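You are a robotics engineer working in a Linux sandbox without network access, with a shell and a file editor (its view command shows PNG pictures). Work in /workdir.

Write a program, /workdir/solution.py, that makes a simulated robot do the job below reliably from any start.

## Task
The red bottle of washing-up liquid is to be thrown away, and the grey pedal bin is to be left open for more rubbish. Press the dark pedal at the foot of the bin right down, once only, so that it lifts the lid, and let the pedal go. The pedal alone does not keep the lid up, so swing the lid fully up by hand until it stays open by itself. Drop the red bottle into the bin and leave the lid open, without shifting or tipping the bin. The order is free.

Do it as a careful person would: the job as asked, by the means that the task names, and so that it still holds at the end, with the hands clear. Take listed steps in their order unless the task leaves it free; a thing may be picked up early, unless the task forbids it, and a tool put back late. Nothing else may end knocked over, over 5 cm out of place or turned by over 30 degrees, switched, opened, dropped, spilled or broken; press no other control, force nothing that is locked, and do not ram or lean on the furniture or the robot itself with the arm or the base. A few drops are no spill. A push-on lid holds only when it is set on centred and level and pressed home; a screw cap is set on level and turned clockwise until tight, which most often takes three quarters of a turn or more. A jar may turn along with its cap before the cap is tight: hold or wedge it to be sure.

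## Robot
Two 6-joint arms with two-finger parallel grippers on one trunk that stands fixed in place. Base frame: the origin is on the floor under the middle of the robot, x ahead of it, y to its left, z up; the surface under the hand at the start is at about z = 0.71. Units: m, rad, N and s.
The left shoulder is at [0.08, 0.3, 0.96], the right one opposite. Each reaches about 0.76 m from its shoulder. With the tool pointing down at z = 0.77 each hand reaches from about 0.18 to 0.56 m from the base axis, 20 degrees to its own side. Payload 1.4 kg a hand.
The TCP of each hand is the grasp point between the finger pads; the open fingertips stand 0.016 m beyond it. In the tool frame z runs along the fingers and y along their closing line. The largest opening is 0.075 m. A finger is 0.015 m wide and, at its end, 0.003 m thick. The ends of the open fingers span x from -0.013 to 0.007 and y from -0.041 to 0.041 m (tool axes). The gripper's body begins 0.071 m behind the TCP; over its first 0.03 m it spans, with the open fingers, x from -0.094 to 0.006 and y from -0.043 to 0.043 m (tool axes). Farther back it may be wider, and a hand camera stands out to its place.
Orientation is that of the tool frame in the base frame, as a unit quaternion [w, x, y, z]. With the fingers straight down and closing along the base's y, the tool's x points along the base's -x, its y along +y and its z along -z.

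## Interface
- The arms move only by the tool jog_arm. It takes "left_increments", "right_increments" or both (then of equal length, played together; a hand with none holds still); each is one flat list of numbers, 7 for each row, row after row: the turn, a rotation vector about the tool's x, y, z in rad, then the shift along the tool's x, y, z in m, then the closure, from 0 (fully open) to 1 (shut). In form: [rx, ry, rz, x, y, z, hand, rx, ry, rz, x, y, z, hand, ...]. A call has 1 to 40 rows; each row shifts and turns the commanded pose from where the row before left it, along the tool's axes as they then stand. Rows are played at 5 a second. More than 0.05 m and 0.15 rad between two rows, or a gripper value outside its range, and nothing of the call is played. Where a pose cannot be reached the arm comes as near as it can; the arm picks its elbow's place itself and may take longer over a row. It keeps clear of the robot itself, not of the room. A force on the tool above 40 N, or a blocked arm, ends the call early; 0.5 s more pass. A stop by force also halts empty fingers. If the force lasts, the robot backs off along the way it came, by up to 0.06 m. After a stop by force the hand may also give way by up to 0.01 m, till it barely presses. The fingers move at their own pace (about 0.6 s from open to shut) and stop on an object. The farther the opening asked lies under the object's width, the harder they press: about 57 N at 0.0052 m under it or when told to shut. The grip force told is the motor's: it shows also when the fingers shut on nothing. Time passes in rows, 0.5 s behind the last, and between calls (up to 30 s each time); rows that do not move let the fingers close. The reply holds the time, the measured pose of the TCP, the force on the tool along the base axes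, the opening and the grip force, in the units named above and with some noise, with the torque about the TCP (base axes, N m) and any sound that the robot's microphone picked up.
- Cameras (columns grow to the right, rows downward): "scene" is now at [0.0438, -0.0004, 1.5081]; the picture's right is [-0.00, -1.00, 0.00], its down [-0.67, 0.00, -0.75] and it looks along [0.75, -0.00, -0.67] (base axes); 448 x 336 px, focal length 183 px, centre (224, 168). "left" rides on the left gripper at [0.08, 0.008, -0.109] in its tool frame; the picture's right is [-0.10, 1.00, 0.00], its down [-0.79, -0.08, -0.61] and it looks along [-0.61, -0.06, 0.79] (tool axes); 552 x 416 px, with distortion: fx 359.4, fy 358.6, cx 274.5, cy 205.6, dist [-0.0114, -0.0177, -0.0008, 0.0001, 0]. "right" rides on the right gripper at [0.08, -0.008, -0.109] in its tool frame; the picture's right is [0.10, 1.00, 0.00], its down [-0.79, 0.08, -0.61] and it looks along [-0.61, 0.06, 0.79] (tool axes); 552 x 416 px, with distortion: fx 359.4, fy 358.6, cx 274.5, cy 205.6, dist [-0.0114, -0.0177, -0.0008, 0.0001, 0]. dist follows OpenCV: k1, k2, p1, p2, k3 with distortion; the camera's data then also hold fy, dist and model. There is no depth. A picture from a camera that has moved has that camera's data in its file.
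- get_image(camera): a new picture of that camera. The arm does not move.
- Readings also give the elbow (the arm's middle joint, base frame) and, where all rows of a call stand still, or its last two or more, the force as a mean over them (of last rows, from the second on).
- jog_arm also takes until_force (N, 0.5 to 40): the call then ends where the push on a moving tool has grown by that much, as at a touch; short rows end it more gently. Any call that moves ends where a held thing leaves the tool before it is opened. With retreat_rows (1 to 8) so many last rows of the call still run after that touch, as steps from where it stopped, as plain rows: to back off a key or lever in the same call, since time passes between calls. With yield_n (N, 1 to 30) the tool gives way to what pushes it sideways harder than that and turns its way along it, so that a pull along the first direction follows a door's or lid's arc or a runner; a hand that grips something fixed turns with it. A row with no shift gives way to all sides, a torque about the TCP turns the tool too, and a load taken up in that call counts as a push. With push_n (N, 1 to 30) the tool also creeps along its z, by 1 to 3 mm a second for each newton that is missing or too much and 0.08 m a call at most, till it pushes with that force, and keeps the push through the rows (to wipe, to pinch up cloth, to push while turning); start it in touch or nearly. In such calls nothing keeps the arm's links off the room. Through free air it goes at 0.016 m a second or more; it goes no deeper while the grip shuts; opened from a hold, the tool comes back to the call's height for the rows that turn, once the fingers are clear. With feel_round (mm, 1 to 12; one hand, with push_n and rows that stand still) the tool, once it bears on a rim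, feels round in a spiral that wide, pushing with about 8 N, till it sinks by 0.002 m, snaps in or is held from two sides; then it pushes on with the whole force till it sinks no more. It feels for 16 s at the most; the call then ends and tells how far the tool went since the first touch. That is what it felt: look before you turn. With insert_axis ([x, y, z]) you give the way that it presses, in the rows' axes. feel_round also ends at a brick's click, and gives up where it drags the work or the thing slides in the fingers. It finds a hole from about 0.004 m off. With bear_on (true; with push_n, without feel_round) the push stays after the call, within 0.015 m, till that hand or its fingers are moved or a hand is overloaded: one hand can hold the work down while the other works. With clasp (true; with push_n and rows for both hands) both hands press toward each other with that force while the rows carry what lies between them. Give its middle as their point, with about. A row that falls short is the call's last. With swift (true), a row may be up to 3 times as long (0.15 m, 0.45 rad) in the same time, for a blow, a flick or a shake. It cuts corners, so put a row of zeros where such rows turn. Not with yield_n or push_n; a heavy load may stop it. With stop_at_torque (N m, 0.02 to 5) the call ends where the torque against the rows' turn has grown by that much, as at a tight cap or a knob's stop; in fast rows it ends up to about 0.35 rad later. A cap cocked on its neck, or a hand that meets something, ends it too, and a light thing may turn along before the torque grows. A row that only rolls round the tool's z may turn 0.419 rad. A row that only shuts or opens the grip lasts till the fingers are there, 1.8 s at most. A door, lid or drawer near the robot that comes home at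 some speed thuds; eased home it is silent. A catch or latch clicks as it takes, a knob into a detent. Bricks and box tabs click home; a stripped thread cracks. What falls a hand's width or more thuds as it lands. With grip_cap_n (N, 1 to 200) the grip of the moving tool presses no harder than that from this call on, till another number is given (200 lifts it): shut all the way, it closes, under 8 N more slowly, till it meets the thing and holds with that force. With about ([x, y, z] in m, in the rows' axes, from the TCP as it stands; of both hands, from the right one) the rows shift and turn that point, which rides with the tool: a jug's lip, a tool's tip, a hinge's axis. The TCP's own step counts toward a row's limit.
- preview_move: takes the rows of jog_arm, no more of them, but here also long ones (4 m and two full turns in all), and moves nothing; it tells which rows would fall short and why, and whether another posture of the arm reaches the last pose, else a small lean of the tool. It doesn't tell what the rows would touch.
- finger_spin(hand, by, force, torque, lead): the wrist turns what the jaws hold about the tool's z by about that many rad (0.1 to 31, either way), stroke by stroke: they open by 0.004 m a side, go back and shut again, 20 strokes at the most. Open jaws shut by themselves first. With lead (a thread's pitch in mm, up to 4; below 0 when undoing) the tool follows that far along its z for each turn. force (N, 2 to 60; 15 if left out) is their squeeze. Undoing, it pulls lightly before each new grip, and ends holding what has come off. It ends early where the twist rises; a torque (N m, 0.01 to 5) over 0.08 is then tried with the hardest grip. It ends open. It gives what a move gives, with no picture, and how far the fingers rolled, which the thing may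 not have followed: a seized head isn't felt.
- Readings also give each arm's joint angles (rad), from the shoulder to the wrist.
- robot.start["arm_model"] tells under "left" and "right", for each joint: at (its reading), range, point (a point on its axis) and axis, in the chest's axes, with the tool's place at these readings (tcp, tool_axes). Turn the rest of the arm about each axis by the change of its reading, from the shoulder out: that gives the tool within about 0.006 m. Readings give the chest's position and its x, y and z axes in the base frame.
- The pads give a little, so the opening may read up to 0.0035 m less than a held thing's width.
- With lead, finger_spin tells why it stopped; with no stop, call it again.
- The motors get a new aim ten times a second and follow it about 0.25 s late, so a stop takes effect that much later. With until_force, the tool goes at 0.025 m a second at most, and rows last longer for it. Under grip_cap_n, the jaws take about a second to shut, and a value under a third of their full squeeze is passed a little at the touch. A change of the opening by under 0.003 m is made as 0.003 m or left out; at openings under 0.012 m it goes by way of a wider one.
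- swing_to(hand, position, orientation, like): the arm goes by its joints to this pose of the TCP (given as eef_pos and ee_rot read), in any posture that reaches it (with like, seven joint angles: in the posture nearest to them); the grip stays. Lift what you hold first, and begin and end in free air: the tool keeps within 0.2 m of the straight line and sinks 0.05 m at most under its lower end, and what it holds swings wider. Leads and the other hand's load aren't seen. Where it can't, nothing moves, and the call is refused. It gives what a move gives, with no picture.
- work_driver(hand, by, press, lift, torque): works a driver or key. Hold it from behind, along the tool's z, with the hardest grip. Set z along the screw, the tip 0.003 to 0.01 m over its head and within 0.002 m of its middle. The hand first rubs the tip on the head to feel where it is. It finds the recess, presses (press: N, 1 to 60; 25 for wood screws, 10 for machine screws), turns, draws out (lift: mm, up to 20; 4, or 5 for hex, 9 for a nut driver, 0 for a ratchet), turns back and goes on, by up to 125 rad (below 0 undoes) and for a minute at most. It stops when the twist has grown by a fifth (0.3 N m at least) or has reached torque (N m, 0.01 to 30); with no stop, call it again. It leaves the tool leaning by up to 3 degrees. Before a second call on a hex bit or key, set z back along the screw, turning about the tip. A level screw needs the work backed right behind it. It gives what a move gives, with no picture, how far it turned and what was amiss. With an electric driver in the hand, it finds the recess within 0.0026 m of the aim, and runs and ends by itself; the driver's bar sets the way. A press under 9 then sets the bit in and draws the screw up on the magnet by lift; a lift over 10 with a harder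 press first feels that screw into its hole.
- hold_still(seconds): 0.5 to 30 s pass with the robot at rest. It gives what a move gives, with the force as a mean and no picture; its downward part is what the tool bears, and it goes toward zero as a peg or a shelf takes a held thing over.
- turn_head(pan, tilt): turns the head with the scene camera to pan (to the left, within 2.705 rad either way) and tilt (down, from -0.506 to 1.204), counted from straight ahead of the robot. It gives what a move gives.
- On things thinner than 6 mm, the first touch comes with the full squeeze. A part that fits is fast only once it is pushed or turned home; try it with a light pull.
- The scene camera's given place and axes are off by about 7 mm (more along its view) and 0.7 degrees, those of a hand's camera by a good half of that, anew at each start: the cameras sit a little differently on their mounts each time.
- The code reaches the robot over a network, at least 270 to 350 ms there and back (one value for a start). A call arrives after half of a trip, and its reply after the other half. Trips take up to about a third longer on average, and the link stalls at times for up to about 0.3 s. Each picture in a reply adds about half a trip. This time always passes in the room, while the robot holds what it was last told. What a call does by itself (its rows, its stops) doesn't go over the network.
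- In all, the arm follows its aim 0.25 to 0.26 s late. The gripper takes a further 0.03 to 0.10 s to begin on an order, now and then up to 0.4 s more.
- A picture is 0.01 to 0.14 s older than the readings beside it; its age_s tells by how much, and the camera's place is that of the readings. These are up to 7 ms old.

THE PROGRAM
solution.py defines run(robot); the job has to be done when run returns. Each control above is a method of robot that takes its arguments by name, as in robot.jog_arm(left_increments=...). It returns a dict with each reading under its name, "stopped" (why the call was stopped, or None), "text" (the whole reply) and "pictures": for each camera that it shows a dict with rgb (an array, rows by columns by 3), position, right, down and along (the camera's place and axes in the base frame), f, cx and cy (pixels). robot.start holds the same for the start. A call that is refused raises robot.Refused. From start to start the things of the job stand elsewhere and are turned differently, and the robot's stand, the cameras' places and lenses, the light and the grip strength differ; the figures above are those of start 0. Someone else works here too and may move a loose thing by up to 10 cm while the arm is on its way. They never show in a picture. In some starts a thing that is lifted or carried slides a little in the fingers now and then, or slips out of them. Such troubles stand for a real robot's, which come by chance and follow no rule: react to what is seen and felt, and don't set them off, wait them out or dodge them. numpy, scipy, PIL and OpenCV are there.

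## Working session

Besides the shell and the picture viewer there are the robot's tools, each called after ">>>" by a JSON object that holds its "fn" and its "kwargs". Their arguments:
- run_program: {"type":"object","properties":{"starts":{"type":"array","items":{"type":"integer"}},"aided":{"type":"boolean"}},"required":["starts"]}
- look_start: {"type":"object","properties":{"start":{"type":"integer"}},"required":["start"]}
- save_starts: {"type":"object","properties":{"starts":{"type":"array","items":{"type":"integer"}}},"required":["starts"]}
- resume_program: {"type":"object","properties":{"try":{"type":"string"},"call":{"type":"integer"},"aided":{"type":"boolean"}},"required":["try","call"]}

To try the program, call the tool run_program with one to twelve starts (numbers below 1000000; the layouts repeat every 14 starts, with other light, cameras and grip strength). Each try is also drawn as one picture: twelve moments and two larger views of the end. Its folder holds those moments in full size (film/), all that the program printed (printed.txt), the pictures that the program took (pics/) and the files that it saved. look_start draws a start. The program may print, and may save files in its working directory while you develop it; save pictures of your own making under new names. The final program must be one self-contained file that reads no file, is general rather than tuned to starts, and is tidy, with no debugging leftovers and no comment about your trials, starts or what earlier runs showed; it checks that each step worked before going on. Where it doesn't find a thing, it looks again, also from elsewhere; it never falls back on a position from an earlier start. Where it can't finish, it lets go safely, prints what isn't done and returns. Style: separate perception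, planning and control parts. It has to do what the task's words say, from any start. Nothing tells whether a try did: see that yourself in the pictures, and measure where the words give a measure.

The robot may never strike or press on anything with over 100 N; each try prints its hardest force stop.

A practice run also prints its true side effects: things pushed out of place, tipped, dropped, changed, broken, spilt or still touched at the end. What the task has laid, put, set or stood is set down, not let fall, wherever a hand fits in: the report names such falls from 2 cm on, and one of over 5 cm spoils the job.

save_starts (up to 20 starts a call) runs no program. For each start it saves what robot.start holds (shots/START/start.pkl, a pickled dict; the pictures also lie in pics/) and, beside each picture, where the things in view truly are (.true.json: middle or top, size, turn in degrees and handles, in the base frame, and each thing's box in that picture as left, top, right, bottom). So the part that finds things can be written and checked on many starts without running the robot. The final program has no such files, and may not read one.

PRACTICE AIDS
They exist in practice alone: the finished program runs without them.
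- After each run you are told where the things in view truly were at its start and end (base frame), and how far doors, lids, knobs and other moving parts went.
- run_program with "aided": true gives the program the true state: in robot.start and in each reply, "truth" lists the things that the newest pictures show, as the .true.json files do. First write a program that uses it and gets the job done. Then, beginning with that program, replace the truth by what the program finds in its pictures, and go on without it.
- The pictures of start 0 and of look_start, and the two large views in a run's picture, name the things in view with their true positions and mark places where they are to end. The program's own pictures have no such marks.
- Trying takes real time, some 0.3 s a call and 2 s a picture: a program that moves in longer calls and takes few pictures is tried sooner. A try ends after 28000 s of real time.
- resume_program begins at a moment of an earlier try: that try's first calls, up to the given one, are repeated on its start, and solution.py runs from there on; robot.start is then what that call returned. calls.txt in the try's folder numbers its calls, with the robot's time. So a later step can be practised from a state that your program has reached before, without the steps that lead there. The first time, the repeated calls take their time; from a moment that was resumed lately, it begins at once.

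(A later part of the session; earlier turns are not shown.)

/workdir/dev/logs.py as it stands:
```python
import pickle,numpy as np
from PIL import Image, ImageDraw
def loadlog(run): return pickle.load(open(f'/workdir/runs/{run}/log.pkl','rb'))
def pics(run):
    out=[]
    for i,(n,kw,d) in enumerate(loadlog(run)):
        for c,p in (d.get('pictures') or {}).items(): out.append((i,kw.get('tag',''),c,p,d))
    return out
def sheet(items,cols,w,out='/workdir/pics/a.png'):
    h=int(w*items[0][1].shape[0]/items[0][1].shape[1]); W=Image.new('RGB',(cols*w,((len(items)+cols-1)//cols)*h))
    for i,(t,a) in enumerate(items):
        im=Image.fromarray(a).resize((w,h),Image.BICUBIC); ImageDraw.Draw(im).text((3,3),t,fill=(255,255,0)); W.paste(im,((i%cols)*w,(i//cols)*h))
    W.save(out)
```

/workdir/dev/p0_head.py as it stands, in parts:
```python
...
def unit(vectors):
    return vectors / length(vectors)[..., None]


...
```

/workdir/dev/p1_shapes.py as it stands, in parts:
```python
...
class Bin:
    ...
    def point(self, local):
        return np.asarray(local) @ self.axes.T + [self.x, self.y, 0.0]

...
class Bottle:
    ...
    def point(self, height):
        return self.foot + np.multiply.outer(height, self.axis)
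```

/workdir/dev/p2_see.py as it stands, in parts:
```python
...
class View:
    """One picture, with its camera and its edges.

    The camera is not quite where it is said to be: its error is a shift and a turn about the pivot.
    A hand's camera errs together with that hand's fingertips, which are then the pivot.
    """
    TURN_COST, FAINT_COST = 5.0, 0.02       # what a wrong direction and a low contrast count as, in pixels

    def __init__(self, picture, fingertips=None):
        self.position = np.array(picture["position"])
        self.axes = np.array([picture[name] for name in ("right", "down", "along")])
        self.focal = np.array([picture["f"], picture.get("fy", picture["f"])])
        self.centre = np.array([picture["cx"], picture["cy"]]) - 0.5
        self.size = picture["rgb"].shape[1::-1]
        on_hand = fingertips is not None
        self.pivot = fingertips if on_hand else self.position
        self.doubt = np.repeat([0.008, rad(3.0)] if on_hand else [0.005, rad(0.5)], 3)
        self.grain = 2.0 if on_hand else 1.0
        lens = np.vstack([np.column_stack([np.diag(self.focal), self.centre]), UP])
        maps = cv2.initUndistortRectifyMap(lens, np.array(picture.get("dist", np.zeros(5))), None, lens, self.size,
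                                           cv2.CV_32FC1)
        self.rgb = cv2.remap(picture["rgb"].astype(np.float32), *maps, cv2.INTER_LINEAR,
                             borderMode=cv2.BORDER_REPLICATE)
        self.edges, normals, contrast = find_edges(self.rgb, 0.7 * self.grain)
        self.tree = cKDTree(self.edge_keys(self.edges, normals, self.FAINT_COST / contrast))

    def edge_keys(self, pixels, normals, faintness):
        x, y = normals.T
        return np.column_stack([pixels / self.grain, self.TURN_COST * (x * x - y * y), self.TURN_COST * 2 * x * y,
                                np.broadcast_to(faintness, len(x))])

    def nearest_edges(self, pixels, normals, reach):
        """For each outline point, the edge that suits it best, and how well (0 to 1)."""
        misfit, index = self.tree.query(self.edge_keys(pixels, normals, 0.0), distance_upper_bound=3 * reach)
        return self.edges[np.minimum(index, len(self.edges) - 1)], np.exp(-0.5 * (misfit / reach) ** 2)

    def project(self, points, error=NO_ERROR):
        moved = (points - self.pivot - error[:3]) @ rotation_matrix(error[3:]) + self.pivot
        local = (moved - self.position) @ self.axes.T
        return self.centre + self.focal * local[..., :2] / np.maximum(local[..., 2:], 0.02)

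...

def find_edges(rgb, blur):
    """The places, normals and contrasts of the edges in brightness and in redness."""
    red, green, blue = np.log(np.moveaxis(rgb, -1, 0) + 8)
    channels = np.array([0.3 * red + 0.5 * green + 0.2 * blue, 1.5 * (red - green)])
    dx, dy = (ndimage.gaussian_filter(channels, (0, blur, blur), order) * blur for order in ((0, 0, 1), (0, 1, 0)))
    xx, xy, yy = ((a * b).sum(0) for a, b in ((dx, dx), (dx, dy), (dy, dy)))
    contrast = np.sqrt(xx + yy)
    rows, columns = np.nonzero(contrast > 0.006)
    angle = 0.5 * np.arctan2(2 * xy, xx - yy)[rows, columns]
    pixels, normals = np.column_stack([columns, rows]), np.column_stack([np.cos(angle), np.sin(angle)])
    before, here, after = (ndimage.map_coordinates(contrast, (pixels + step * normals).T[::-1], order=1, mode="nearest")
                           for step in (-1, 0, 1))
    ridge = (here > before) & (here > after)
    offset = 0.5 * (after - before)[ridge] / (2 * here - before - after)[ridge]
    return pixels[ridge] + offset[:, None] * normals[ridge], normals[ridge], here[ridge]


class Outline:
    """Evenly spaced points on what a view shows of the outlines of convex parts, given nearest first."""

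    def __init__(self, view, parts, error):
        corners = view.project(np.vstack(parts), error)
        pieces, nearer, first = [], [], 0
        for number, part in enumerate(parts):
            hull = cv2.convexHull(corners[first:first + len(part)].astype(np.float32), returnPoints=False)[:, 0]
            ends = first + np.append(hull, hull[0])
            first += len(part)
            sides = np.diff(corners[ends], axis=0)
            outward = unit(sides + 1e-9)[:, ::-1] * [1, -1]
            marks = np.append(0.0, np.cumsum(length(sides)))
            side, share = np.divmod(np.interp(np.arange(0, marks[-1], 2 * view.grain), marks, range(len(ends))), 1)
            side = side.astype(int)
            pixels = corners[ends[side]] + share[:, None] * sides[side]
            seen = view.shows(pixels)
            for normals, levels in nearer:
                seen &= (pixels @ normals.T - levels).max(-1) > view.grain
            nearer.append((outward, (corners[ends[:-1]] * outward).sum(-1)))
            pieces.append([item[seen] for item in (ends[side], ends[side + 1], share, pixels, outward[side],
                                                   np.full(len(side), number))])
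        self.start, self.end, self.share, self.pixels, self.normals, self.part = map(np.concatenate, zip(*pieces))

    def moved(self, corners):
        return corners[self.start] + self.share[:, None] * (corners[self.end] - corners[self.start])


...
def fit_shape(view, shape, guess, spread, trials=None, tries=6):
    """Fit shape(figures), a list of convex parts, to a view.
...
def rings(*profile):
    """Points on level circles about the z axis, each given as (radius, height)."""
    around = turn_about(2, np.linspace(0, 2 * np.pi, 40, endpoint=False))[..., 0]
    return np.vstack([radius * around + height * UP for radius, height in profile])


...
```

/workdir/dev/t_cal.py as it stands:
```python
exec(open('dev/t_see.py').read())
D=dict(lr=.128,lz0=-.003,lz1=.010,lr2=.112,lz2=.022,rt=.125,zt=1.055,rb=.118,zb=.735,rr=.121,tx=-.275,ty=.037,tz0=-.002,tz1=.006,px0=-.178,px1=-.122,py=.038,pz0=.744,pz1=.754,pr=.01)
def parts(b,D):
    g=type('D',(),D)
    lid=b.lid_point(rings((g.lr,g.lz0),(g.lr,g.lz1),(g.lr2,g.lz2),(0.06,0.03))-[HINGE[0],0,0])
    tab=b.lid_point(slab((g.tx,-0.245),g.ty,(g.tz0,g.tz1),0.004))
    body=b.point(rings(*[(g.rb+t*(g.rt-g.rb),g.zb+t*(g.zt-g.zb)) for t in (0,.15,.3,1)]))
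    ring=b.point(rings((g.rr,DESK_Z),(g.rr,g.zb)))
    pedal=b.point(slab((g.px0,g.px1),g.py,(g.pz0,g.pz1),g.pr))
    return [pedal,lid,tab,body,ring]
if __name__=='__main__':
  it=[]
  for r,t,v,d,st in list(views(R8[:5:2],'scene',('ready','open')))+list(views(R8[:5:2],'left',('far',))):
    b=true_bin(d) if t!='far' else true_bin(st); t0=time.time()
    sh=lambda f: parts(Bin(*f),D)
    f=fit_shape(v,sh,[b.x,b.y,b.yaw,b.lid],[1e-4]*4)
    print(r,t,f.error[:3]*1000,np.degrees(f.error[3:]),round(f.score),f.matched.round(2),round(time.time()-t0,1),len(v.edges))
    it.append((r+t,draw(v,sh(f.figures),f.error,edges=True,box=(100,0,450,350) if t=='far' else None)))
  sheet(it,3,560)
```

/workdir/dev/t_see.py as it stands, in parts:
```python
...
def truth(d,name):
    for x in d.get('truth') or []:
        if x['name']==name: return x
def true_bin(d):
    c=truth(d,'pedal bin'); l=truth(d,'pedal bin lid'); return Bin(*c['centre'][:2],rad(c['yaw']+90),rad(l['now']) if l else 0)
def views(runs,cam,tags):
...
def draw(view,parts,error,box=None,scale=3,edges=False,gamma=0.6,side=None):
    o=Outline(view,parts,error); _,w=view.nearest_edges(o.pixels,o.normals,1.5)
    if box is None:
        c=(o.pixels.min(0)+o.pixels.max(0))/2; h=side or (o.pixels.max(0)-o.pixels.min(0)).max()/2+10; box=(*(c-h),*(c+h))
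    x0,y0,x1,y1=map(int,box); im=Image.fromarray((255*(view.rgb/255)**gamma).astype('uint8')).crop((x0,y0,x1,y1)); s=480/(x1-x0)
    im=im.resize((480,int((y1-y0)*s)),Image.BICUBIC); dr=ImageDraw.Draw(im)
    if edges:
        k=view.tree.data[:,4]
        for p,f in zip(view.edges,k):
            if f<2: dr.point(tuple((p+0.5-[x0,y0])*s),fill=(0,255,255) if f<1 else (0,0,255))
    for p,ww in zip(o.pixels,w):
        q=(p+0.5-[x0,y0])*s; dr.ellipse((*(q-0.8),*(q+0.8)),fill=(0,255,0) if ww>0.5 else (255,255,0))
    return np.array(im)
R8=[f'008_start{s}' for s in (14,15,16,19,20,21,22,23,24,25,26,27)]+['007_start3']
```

View /workdir/pics/a.png

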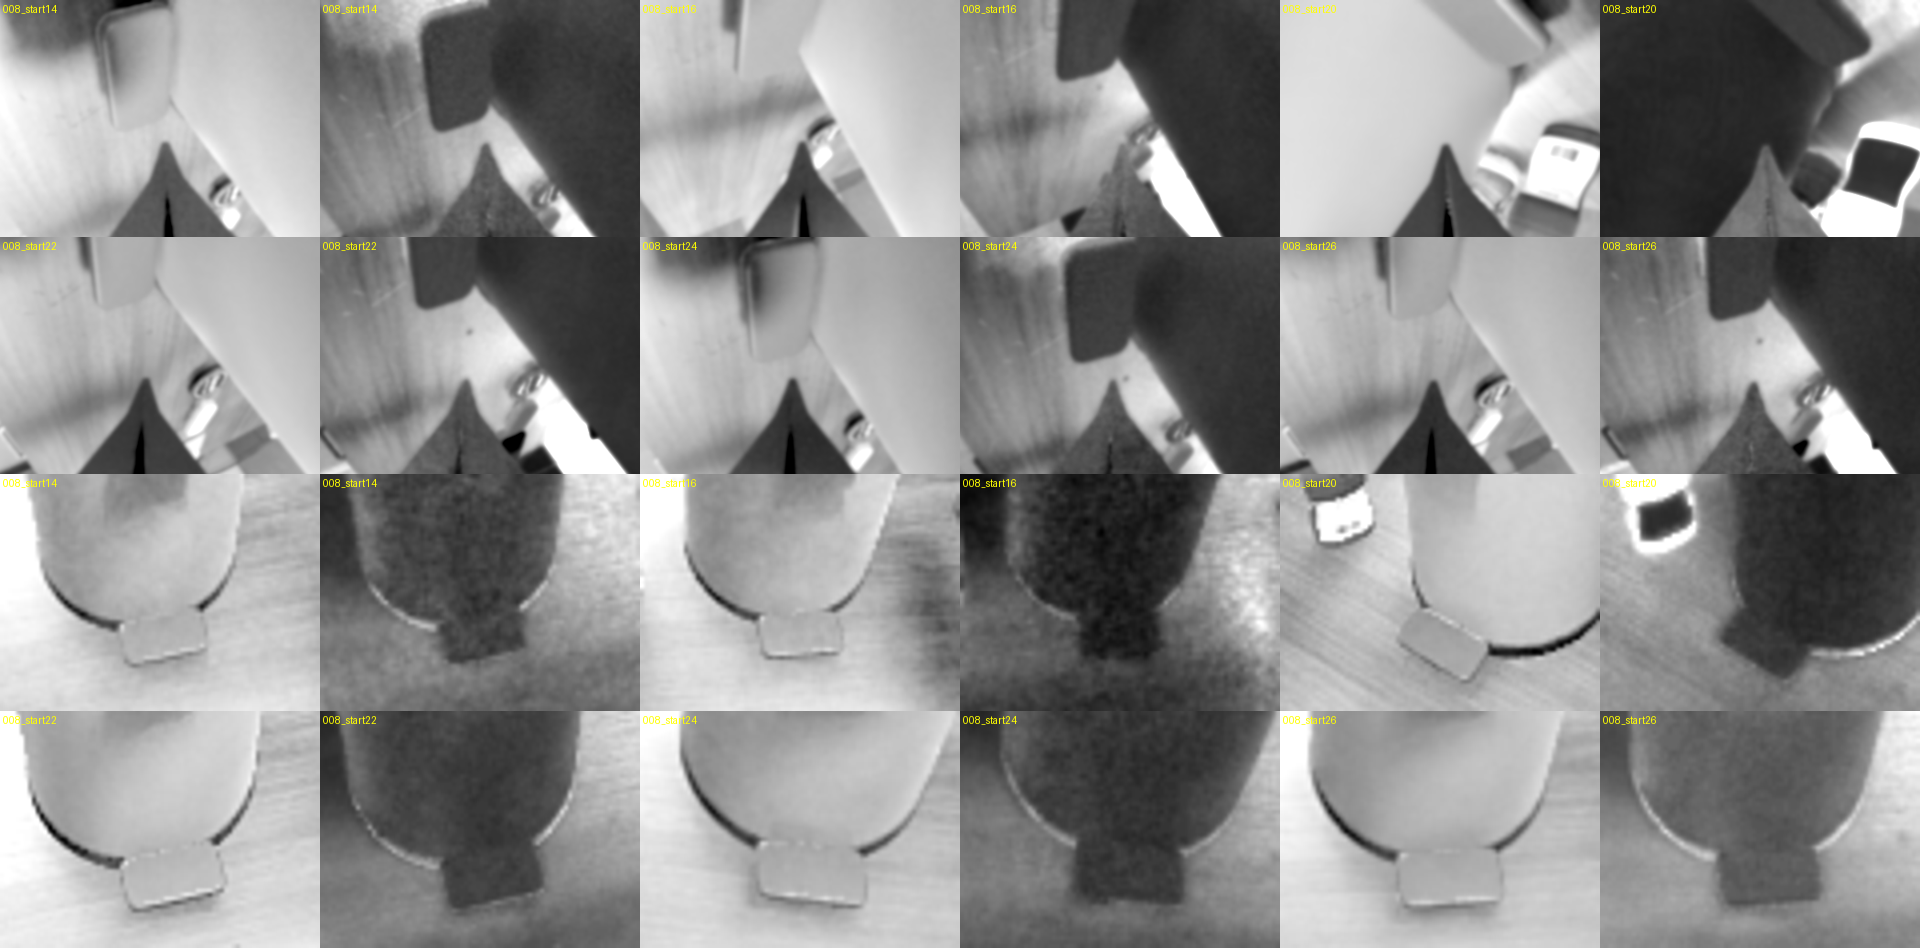

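```bash
cd /workdir; python3 - <<'E'
s=open('dev/p2_see.py').read()
a=s.index("        self.edges, normals, contrast = find_edges"); b=s.index("    def nearest_edges")
s=s[:a]+'''        red, green, blue = np.log(np.moveaxis(self.rgb, -1, 0) + 8)
        self.redness = red - green
        brightness = find_edges(0.3 * red + 0.5 * green + 0.2 * blue, 0.7 * self.grain, 0.2)
        greyness = find_edges(self.redness, 1.2 * self.grain, 0.07)
        self.edges = np.vstack([brightness, brightness * [1, 1, -1, -1, 1], greyness])
        self.tree = cKDTree(self.keys(self.edges[:, :2], self.edges[:, 2:4], self.edges[:, 4]))

    def keys(self, pixels, normals, faintness):
        return np.column_stack([pixels / self.grain, self.TURN_COST * normals, faintness])

'''+s[b:]
s=s.replace("self.tree.query(self.edge_keys(pixels, normals, 0.0), distance_upper_bound=3 * reach)","self.tree.query(self.keys(pixels, normals, np.zeros(len(pixels))), distance_upper_bound=3 * reach)")
s=s.replace("self.edges[np.minimum(index, len(self.edges) - 1)],","self.edges[np.minimum(index, len(self.edges) - 1), :2],")
s=s.replace("    TURN_COST, FAINT_COST = 5.0, 0.02       # what a wrong direction and a low contrast count as, in pixels","    TURN_COST = 6.0     # what an edge's wrong direction counts as, in pixels for each radian")
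a=s.index("def find_edges"); b=s.index("class Outline")
s=s[:a]+'''def find_edges(channel, blur, clear_step):
    """Rows (x, y, uphill x, uphill y, faintness) for the edges of a channel; a clear step has faintness 1."""
    dx, dy = (ndimage.gaussian_filter(channel, blur, order) for order in ((0, 1), (1, 0)))
    step = np.hypot(dx, dy) * blur * np.sqrt(2 * np.pi)
    rows, columns = np.nonzero(step > clear_step / 4)
    pixels, normals = np.column_stack([columns, rows]), unit(np.column_stack([dx[rows, columns], dy[rows, columns]]))
    before, here, after = (ndimage.map_coordinates(step, (pixels + way * normals).T[::-1], order=1, mode="nearest")
                           for way in (-1, 0, 1))
    offset = 0.5 * (after - before) / np.maximum(2 * here - before - after, 1e-9)
    return np.column_stack([pixels + offset[:, None] * normals, normals, clear_step / here])[here > np.maximum(before, after)]


'''+s[b:]
open('dev/p2_see.py','w').write(s)
s=open('dev/t_see.py').read()
s=s.replace("zip(view.edges,k)","zip(view.edges[:,:2],k)")
open('dev/t_see.py','w').write(s)
s=open('dev/t_cal.py').read()
s=s.replace("py=.038","py=.045").replace("tx=-.275","tx=-.272")
open('dev/t_cal.py','w').write(s)
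E
cat > dev/t_cal2.py <<'E'
exec(open('dev/t_cal.py').read().split("if __name__")[0])
from scipy.optimize import least_squares
items=[]
for r,t,v,d,st in list(views(R8,'scene',('ready','open')))+list(views(R8,'left',('far','hover'))):
    hand=t in('far','hover'); b=true_bin(st) if hand else true_bin(d)
    pick=(lambda P:[P[0],P[3],P[4]]) if hand else (lambda P:P)
    sh=lambda f: pick(parts(b,D))
    f=fit_shape(v,sh,[],[],trials=0.8*v.doubt*np.random.default_rng(0).normal(size=(500 if hand else 60,6)),tries=4)
    items.append([r,t,v,b,pick,f.error])
keys=list(D); D0=dict(D)
for it in range(8):
    H=np.eye(len(keys))/0.006**2; g=np.array([D0[k]-D[k] for k in keys])/0.006**2; store=[]
    reach=[3,3,2,2,1.5,1.5,1.5,1.5][it]
    for item in items:
        r,t,v,b,pick,e=item
        P=pick(parts(b,D)); o=Outline(v,P,e); ed,w=v.nearest_edges(o.pixels,o.normals,reach)
        res=((ed-o.pixels)*o.normals).sum(-1)/v.grain
        sl=lambda P,e: ((o.moved(v.project(np.vstack(P),e))-o.pixels)*o.normals).sum(-1)/v.grain/1e-5
        Je=np.array([sl(P,e+1e-5*u) for u in np.eye(6)]); Jd=np.array([sl(pick(parts(b,dict(D,**{k:D[k]+1e-5}))),e) for k in keys])
        A=(Je*w)@Je.T+np.diag(1/v.doubt**2); B=(Je*w)@Jd.T; a=(Je*w)@res-e/v.doubt**2
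        H+=(Jd*w)@Jd.T-B.T@np.linalg.solve(A,B); g+=(Jd*w)@res-B.T@np.linalg.solve(A,a); store.append((A,B,a))
    dd=np.linalg.solve(H,g)
    for k,x in zip(keys,dd): D[k]+=x
    for item,(A,B,a) in zip(items,store): item[5]=item[5]+np.linalg.solve(A,a-B@dd)
print({k:round(float(x),4) for k,x in D.items()})
for r,t,v,b,pick,e in items: print(r,t,(e[:3]*1000).round(),np.degrees(e[3:]).round(1))
it=[(r+t,draw(v,pick(parts(b,D)),e,edges=True,box=(100,0,450,350) if t in('far','hover') else None)) for r,t,v,b,pick,e in items[0:10:3]+items[26::2][:8]]
sheet(it,4,480)
E
time python3 dev/t_cal2.py
```

```text
{'lr': 0.1258, 'lz0': 0.0011, 'lz1': 0.0055, 'lr2': 0.1113, 'lz2': 0.0186, 'rt': 0.1217, 'zt': 1.0581, 'rb': 0.122, 'zb': 0.7321, 'rr': 0.1245, 'tx': -0.2688, 'ty': 0.0344, 'tz0': 0.0, 'tz1': 0.0103, 'px0': -0.1764, 'px1': -0.1247, 'py': 0.0458, 'pz0': 0.7441, 'pz1': 0.7521, 'pr': 0.0137}
008_start14 ready [-6. -2. -1.] [ 0.1 -0.3 -0.3]
008_start14 open [-3.  0.  6.] [ 0.2 -0.  -0.7]
008_start15 ready [-3. -2. -7.] [-0.7  0.1  0.1]
008_start15 open [ 2. -3. -0.] [-0.6  0.5 -0. ]
008_start16 ready [-11.  -2.   3.] [ 0.  -0.3 -0. ]
008_start16 open [-6. -1. 10.] [ 0.2  0.1 -0.2]
008_start19 ready [  7.   4. -11.] [0.5 0.  0.7]
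008_start19 open [10.  3. -6.] [0.6 0.3 0.5]
008_start20 ready [-2. -1. -3.] [-0.2 -0.3  0.1]
008_start20 open [ 1. -1.  2.] [ 0.1 -0.1 -0.1]
008_start21 ready [-3. -3.  4.] [-0.2 -0.6 -0.4]
008_start21 open [-1. -4. 10.] [-0.1 -0.4 -0.4]
008_start22 ready [-11.   4.   4.] [ 0.1 -0.6  0.3]
008_start22 open [-7.  5. 11.] [ 0.2 -0.2  0.2]
008_start23 ready [-6. -5. -5.] [-0.3 -0.1 -0.4]
008_start23 open [-2. -4.  0.] [-0.3  0.2 -0.6]
008_start24 ready [  4.  -0. -12.] [ 0.2  0.1 -0. ]
008_start24 open [ 8. -1. -7.] [ 0.4  0.4 -0.2]
008_start25 ready [-5.  1.  5.] [-0.2 -0.2  0.5]
008_start25 open [-3.  2. 10.] [-0.3  0.   0.6]
008_start26 ready [ 2.  2. -9.] [-0.  -0.1  0.4]
008_start26 open [ 6.  2. -3.] [0.1 0.2 0.2]
008_start27 ready [-12.   3.  -4.] [ 0.3 -0.5  0.3]
008_start27 open [-9.  5.  2.] [ 0.2 -0.2  0.2]
007_start3 ready [-3. -1. -5.] [ 0.1  0.2 -0.1]
007_start3 open [ 1. -1. -1.] [ 0.2  0.4 -0.3]
008_start14 far [ -1.  15. -10.] [ 2.6 -0.8 -0.6]
008_start14 hover [ 1. 16. -7.] [ 3.  -0.6 -1. ]
008_start15 far [-11.  -4.   1.] [-2.3 -4.4  1.7]
008_start15 hover [-11.  -2.   4.] [-2.9 -4.8  1.8]
008_start16 far [-8.  5.  0.] [-1.6 -3.2 -0.6]
008_start16 hover [-10.   6.  -1.] [-3.6 -4.5 -1. ]
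008_start19 far [-5.  2. -2.] [ 0.6 -2.5  0.7]
008_start19 hover [-5.  4.  1.] [ 0.5 -2.5  0.9]
008_start20 far [  3. -11.   9.] [ 2.9 -3.1  0.4]
008_start20 hover [ 2. -5.  7.] [ 0.3 -4.1 -0.2]
008_start21 far [  5.  12. -18.] [2.6 2.  2.5]
008_start21 hover [-1. 15. -8.] [1.4 2.  4.7]
008_start22 far [-12.  -7.  14.] [-5.2 -5.   0.1]
008_start22 hover [-6. 10. 16.] [ 2.2 -0.3 -7.5]
008_start23 far [  1.  12. -18.] [-0.2  1.   1. ]
008_start23 hover [  8.   6. -22.] [-3.1  0.2 -1.8]
008_start24 far [ -1.  17. -10.] [0.4 1.7 1.1]
008_start24 hover [-1. 17. -3.] [-0.8  1.7  1.7]
008_start25 far [  8. -20. -10.] [-0.3 -2.2 -0. ]
008_start25 hover [-7.  7.  3.] [-4.6 -4.2  0.4]
008_start26 far [  2. -21. -10.] [-3.1 -0.7  1.3]
008_start26 hover [-12.   3.   8.] [-4.9 -1.8  0.8]
008_start27 far [-6. -2.  1.] [-1.1 -2.7 -3. ]
008_start27 hover [-6.  2.  5.] [-1.8 -2.9 -3.7]
007_start3 far [-6.  5.  6.] [-0.8 -0.4  0.8]
007_start3 hover [ 5.  3. -2.] [-0.6 -0.5  0.8]
real	0m39.657s
user	0m39.070s
sys	0m0.600s
```

View /workdir/pics/a.png

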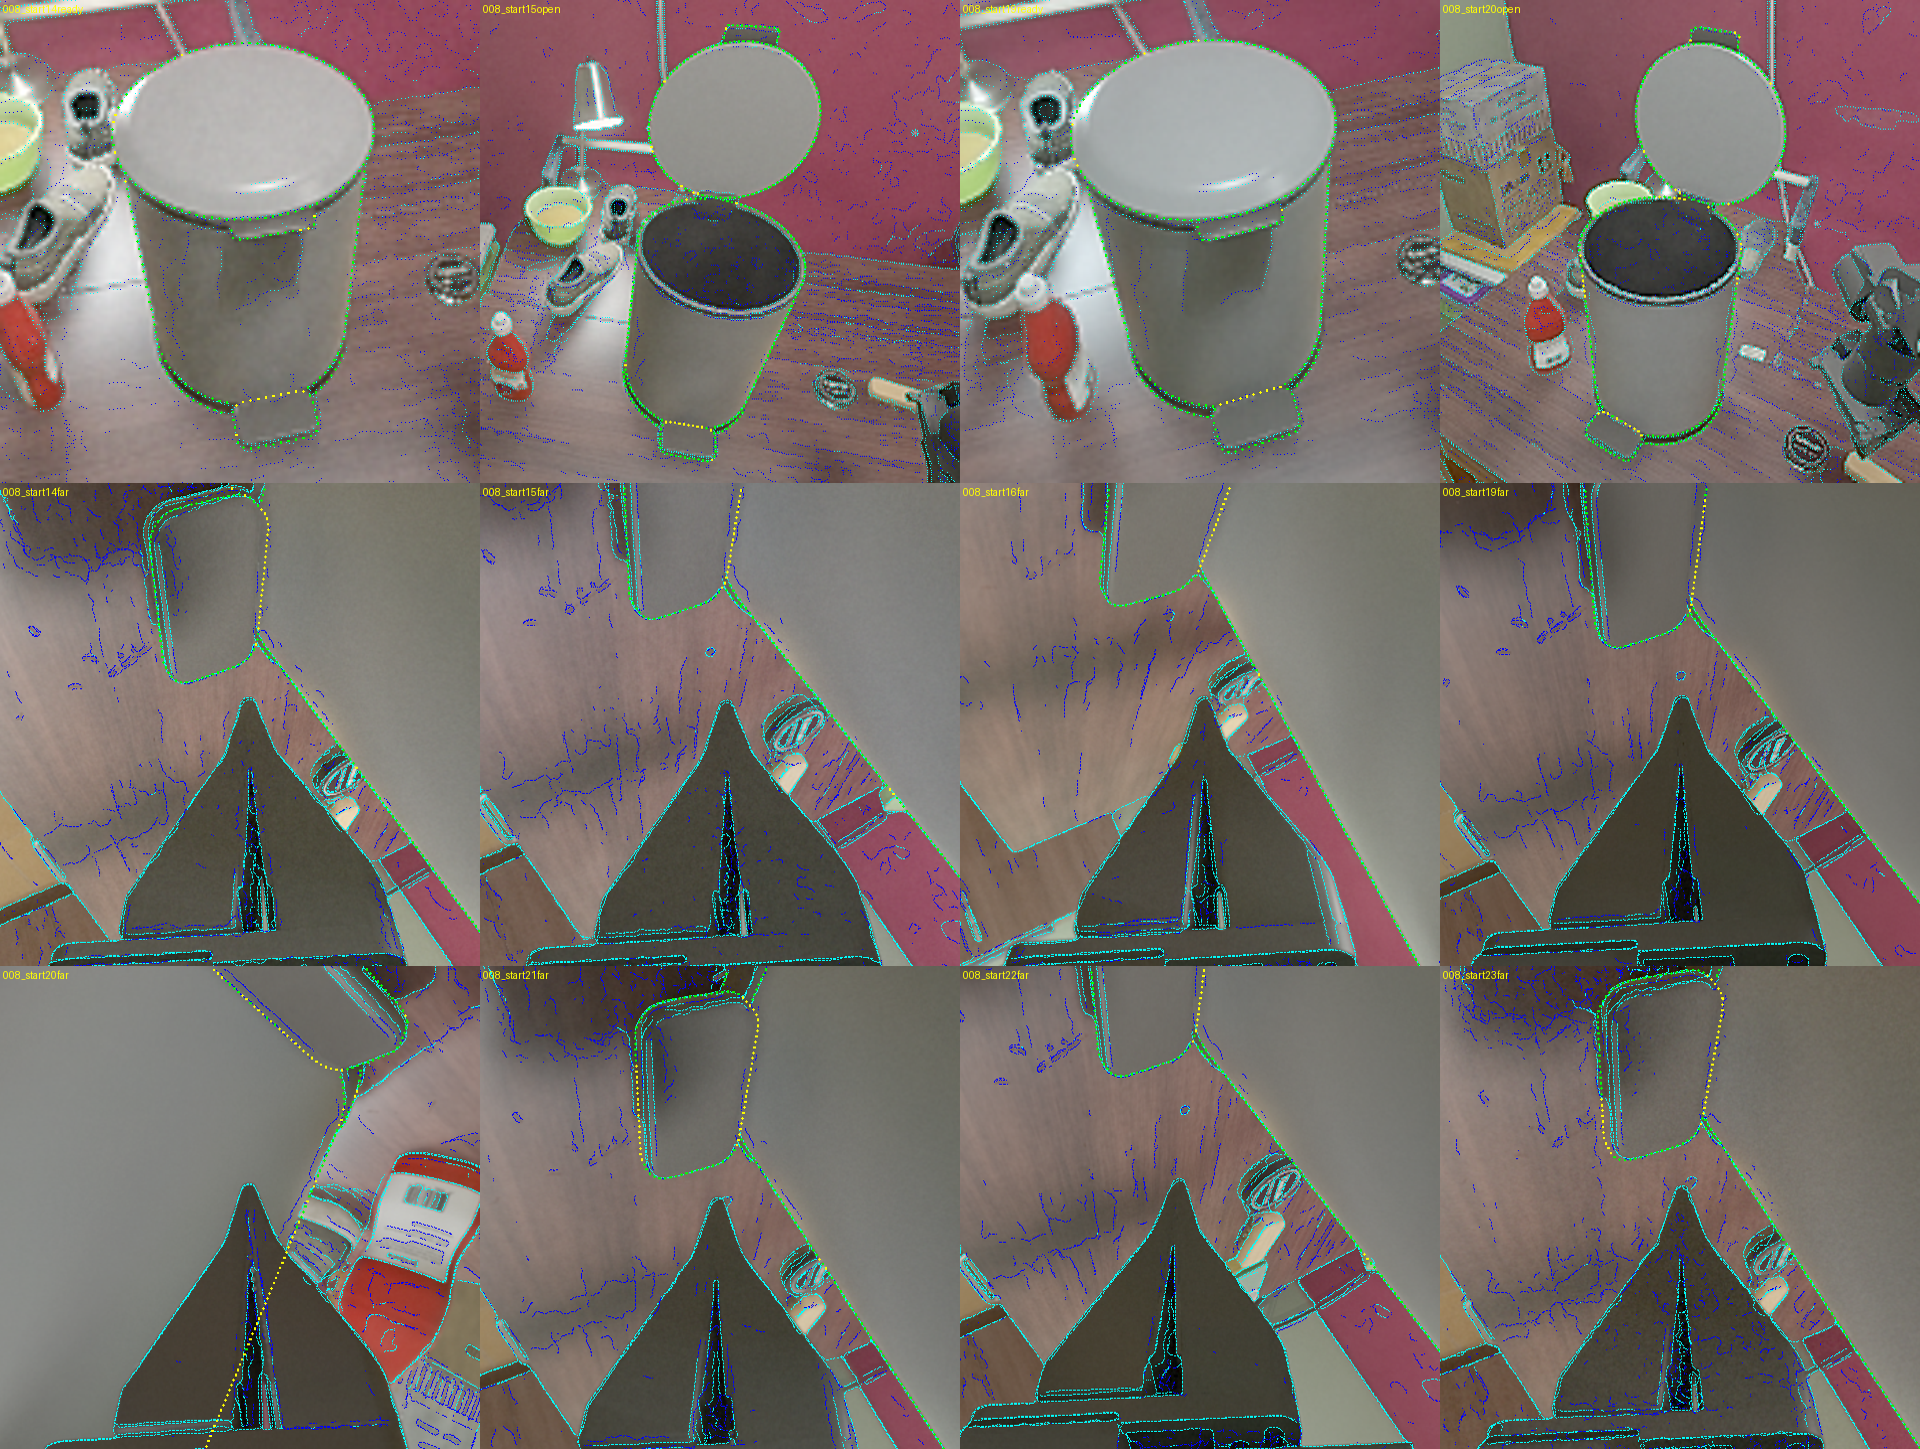

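```bash
cd /workdir; python3 - <<'E'
s=open('dev/t_cal.py').read()
a=s.index("D=dict"); b=s.index("def parts")
s=s[:a]+"D=dict(lr=.126,lz0=.001,lz1=.006,lr2=.111,lz2=.019,rt=.122,zt=1.046,rb=.122,zb=.732,rr=.1245,mr=.125,mz=1.055,tx=-.269,ty=.034,tz0=0.,tz1=.01,px0=-.177,px1=-.125,py=.046,pz0=.744,pz1=.753,pr=.013)\n"+s[b:]
s=s.replace("    return [pedal,lid,tab,body,ring]","    rim=b.point(rings((g.mr,g.zt),(g.mr,g.mz)))\n    return [pedal,lid,tab,rim,body,ring]")
open('dev/t_cal.py','w').write(s)
s=open('dev/t_cal2.py').read()
s=s.replace("[P[0],P[3],P[4]]","[P[0],P[4],P[5]]").replace("for r,t,v,b,pick,e in items: print(r,t,(e[:3]*1000).round(),np.degrees(e[3:]).round(1))","E=np.array([i[5] for i in items[:26]])*[1e3,1e3,1e3,57.3,57.3,57.3]; print(E.mean(0),E.std(0)); print((E[1::2]-E[::2]).mean(0),(E[1::2]-E[::2]).std(0))")
open('dev/t_cal2.py','w').write(s)
E
python3 dev/t_cal2.py
cat > /tmp/a.py <<'E'
exec(open('dev/t_see.py').read())
for r,t,v,d,st in views(R8,'scene',('ready',)):
    w=truth(d,'washing-up liquid'); l=np.log(v.rgb+8); rg=l[...,0]-l[...,1]; bg=l[...,2]-l[...,1]
    x0,y0,x1,y1=w['box']; m=np.zeros(rg.shape,bool); m[y0:y1,x0:x1]=1; m&=rg>0.8
    wall=np.zeros(rg.shape,bool); wall[10:100,230:400]=1; wall&=rg>0.5
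    c=v.project(true_bin(d).point([0,0,1.09])).astype(int); g=(slice(c[1]-4,c[1]+4),slice(c[0]-4,c[0]+4))
    f=lambda a: np.percentile(a,[5,50,95]).round(2)
    print(r,'bottle',m.sum(),f(rg[m]),f(bg[m]),'wall',f(rg[wall]),f(bg[wall]),'grey',rg[g].mean().round(2),bg[g].mean().round(2))
it=[]
for r,t,v,d,st in list(views(R8[:12:2],'scene',('ready',)))+list(views(R8[:12:2],'left',('pre',))):
    l=np.log(ndimage.gaussian_filter(v.rgb,(.7,.7,0))+8); rg=l[...,0]-l[...,1]; bg=l[...,2]-l[...,1]
    m=(rg>0.8)&(np.abs(bg+0.05)<0.2*rg)
    a=v.rgb.astype('uint8').copy(); a[m]=(0,255,255); it.append((r,cv2.resize(a,(448,336))))
sheet(it,4,448)
E
python3 /tmp/a.py
```

```text
{'lr': 0.1266, 'lz0': 0.0023, 'lz1': 0.0052, 'lr2': 0.1121, 'lz2': 0.0184, 'rt': 0.1217, 'zt': 1.0441, 'rb': 0.1228, 'zb': 0.7314, 'rr': 0.1254, 'mr': 0.1235, 'mz': 1.0558, 'tx': -0.2692, 'ty': 0.0346, 'tz0': 0.0012, 'tz1': 0.0117, 'px0': -0.1748, 'px1': -0.127, 'py': 0.0457, 'pz0': 0.7433, 'pz1': 0.7533, 'pr': 0.0113}
[-4.4559  0.595   0.9294  0.018  -0.0889 -0.0064] [6.1443 2.8718 6.1196 0.3033 0.3045 0.3851]
[-0.5182  1.0714  2.9519  0.0417 -0.0015 -0.1317] [0.6915 0.8897 1.1723 0.0589 0.0806 0.0998]Traceback (most recent call last):
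  File "/tmp/a.py", line 4, in <module>
    x0,y0,x1,y1=w['box']; m=np.zeros(rg.shape,bool); m[y0:y1,x0:x1]=1; m&=rg>0.8
                ~^^^^^^^
KeyError: 'box'
```

View /workdir/pics/a.png

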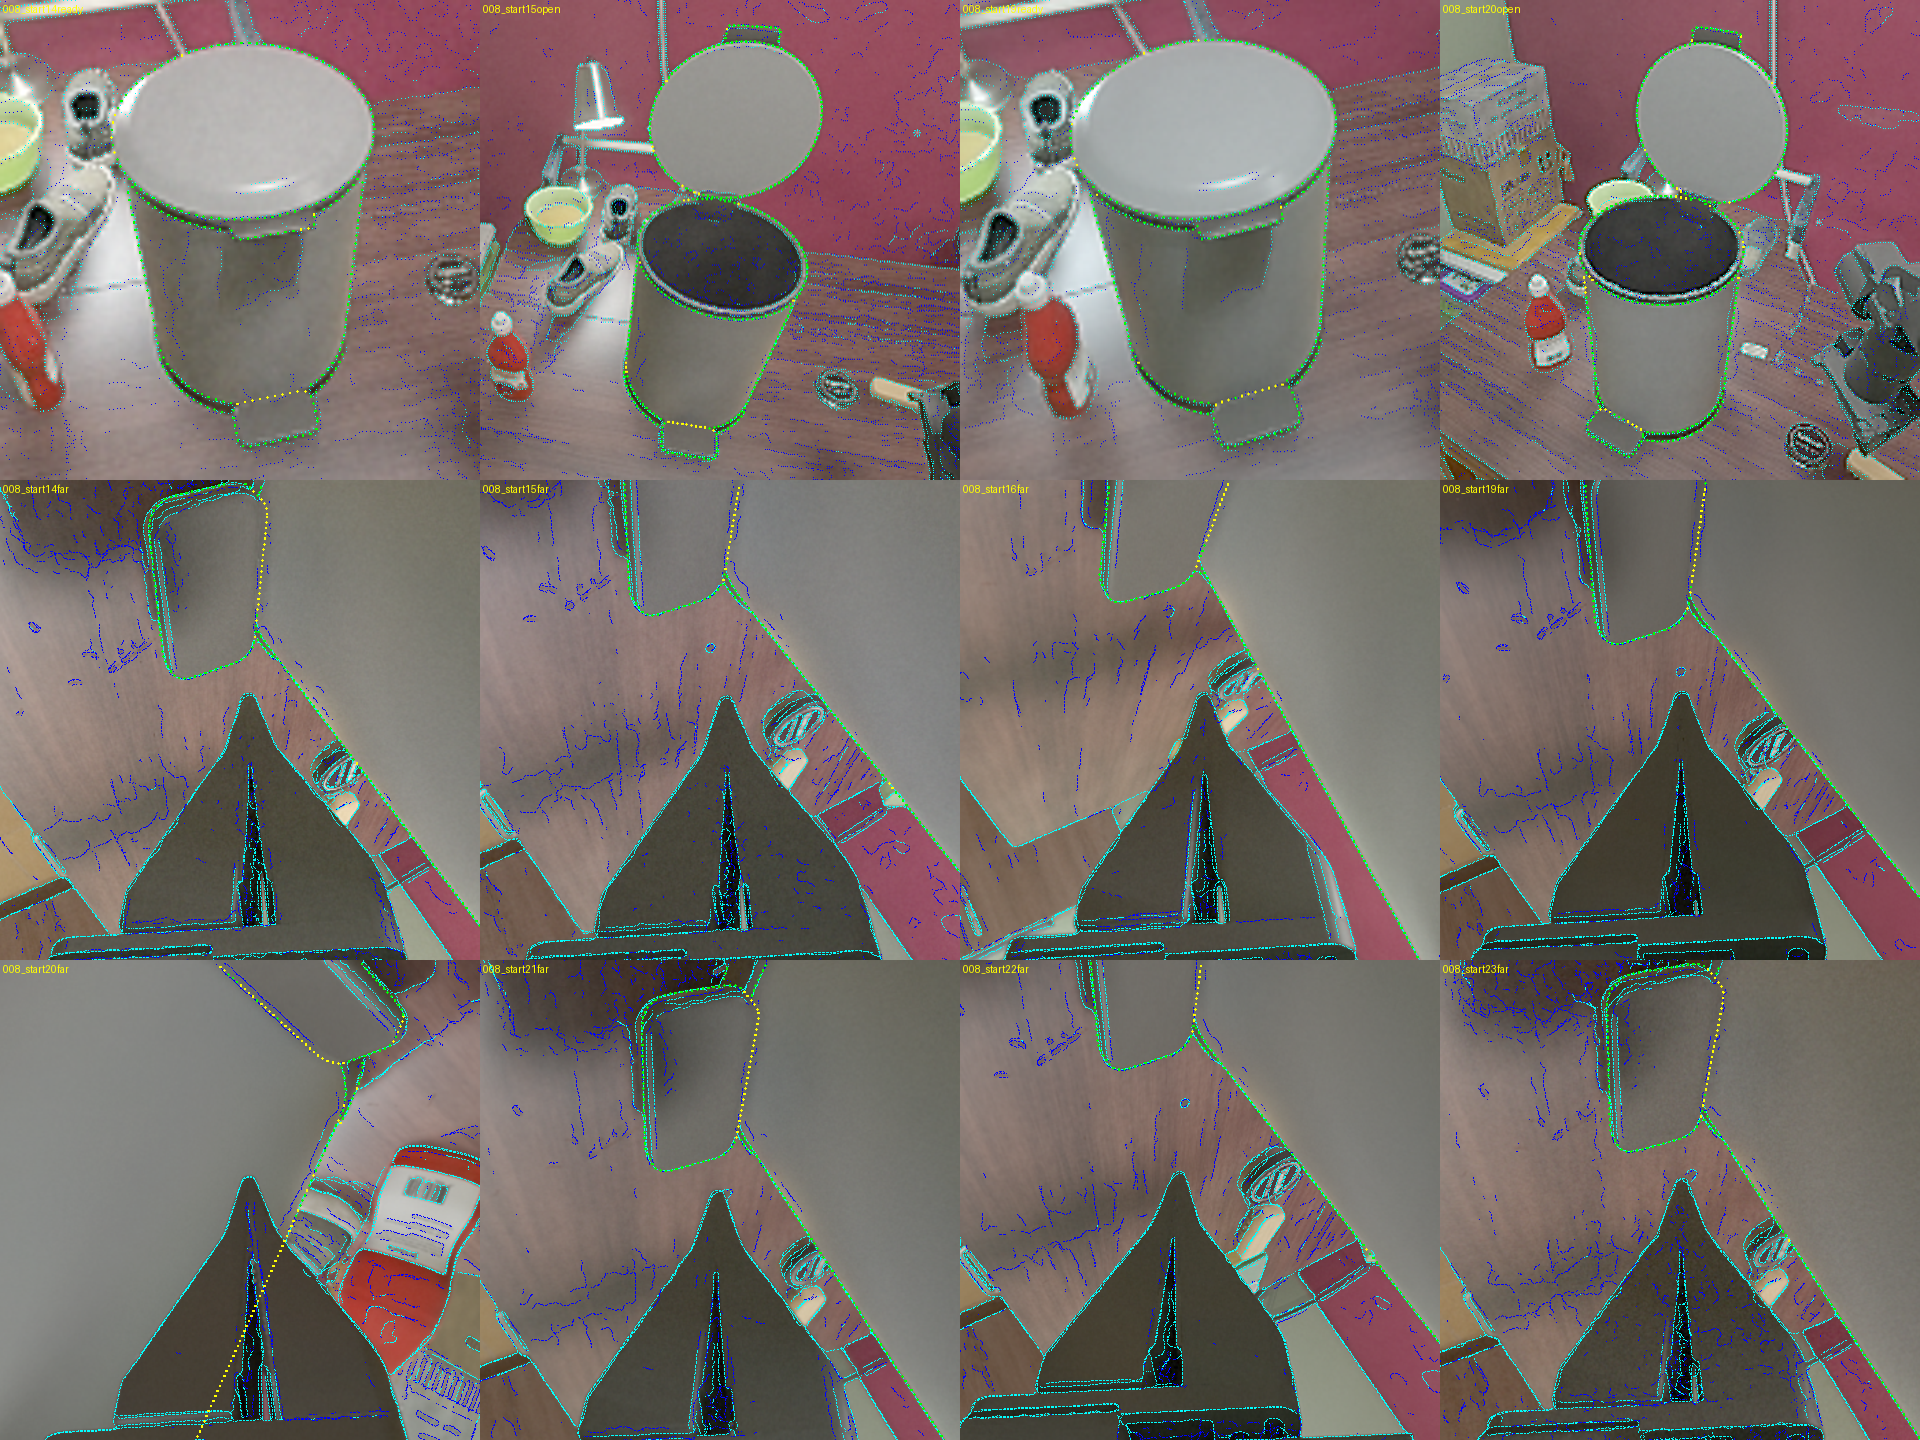

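```bash
cd /workdir; sed -i "s/x0,y0,x1,y1=w\['box'\];/c=v.project(np.array(w['centre'])).astype(int); x0,y0,x1,y1=c[0]-12,c[1]-20,c[0]+12,c[1]+20;/" /tmp/a.py; python3 /tmp/a.py
```

```text
008_start14 bottle 250 [0.9  1.28 1.45] [-0.47 -0.25 -0.15] wall [0.86 0.94 1.02] [0.22 0.27 0.32] grey 0.02 -0.01
008_start15 bottle 329 [0.86 1.29 1.48] [-0.47 -0.31 -0.12] wall [0.8  0.92 0.99] [0.17 0.24 0.28] grey 0.03 -0.03
008_start16 bottle 186 [0.87 1.23 1.38] [-0.41 -0.29 -0.15] wall [0.79 0.87 0.94] [0.23 0.28 0.33] grey -0.04 0.0
008_start19 bottle 300 [0.92 1.22 1.39] [-0.39 -0.22 -0.11] wall [0.81 0.88 0.94] [0.24 0.29 0.32] grey -0.04 0.01
008_start20 bottle 255 [0.97 1.36 1.53] [-0.56 -0.28 -0.18] wall [0.75 0.85 0.93] [0.19 0.25 0.3 ] grey -0.01 -0.0
008_start21 bottle 224 [0.85 1.23 1.44] [-0.37 -0.22 -0.06] wall [0.77 0.87 0.96] [0.23 0.29 0.36] grey -0.03 0.01
008_start22 bottle 381 [0.98 1.34 1.46] [-0.53 -0.27 -0.19] wall [0.87 0.94 0.99] [0.23 0.27 0.31] grey 0.02 -0.01
008_start23 bottle 413 [0.93 1.33 1.49] [-0.56 -0.32 -0.19] wall [0.85 0.94 1.02] [0.21 0.27 0.32] grey 0.01 -0.02
008_start24 bottle 328 [0.89 1.29 1.44] [-0.43 -0.29 -0.18] wall [0.78 0.92 0.97] [0.19 0.26 0.3 ] grey -0.0 -0.02
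008_start25 bottle 378 [0.92 1.32 1.48] [-0.56 -0.26 -0.16] wall [0.84 0.92 0.97] [0.24 0.28 0.32] grey -0.01 -0.0
008_start26 bottle 324 [0.91 1.39 1.5 ] [-0.44 -0.31 -0.19] wall [0.91 0.99 1.04] [0.19 0.23 0.26] grey 0.07 -0.05
008_start27 bottle 451 [1.04 1.37 1.51] [-0.47 -0.28 -0.19] wall [0.82 0.91 0.98] [0.23 0.28 0.33] grey -0.01 -0.0
007_start3 bottle 229 [0.88 1.3  1.45] [-0.45 -0.26 -0.14] wall [0.75 0.88 0.95] [0.18 0.25 0.29] grey -0.0 -0.01
```

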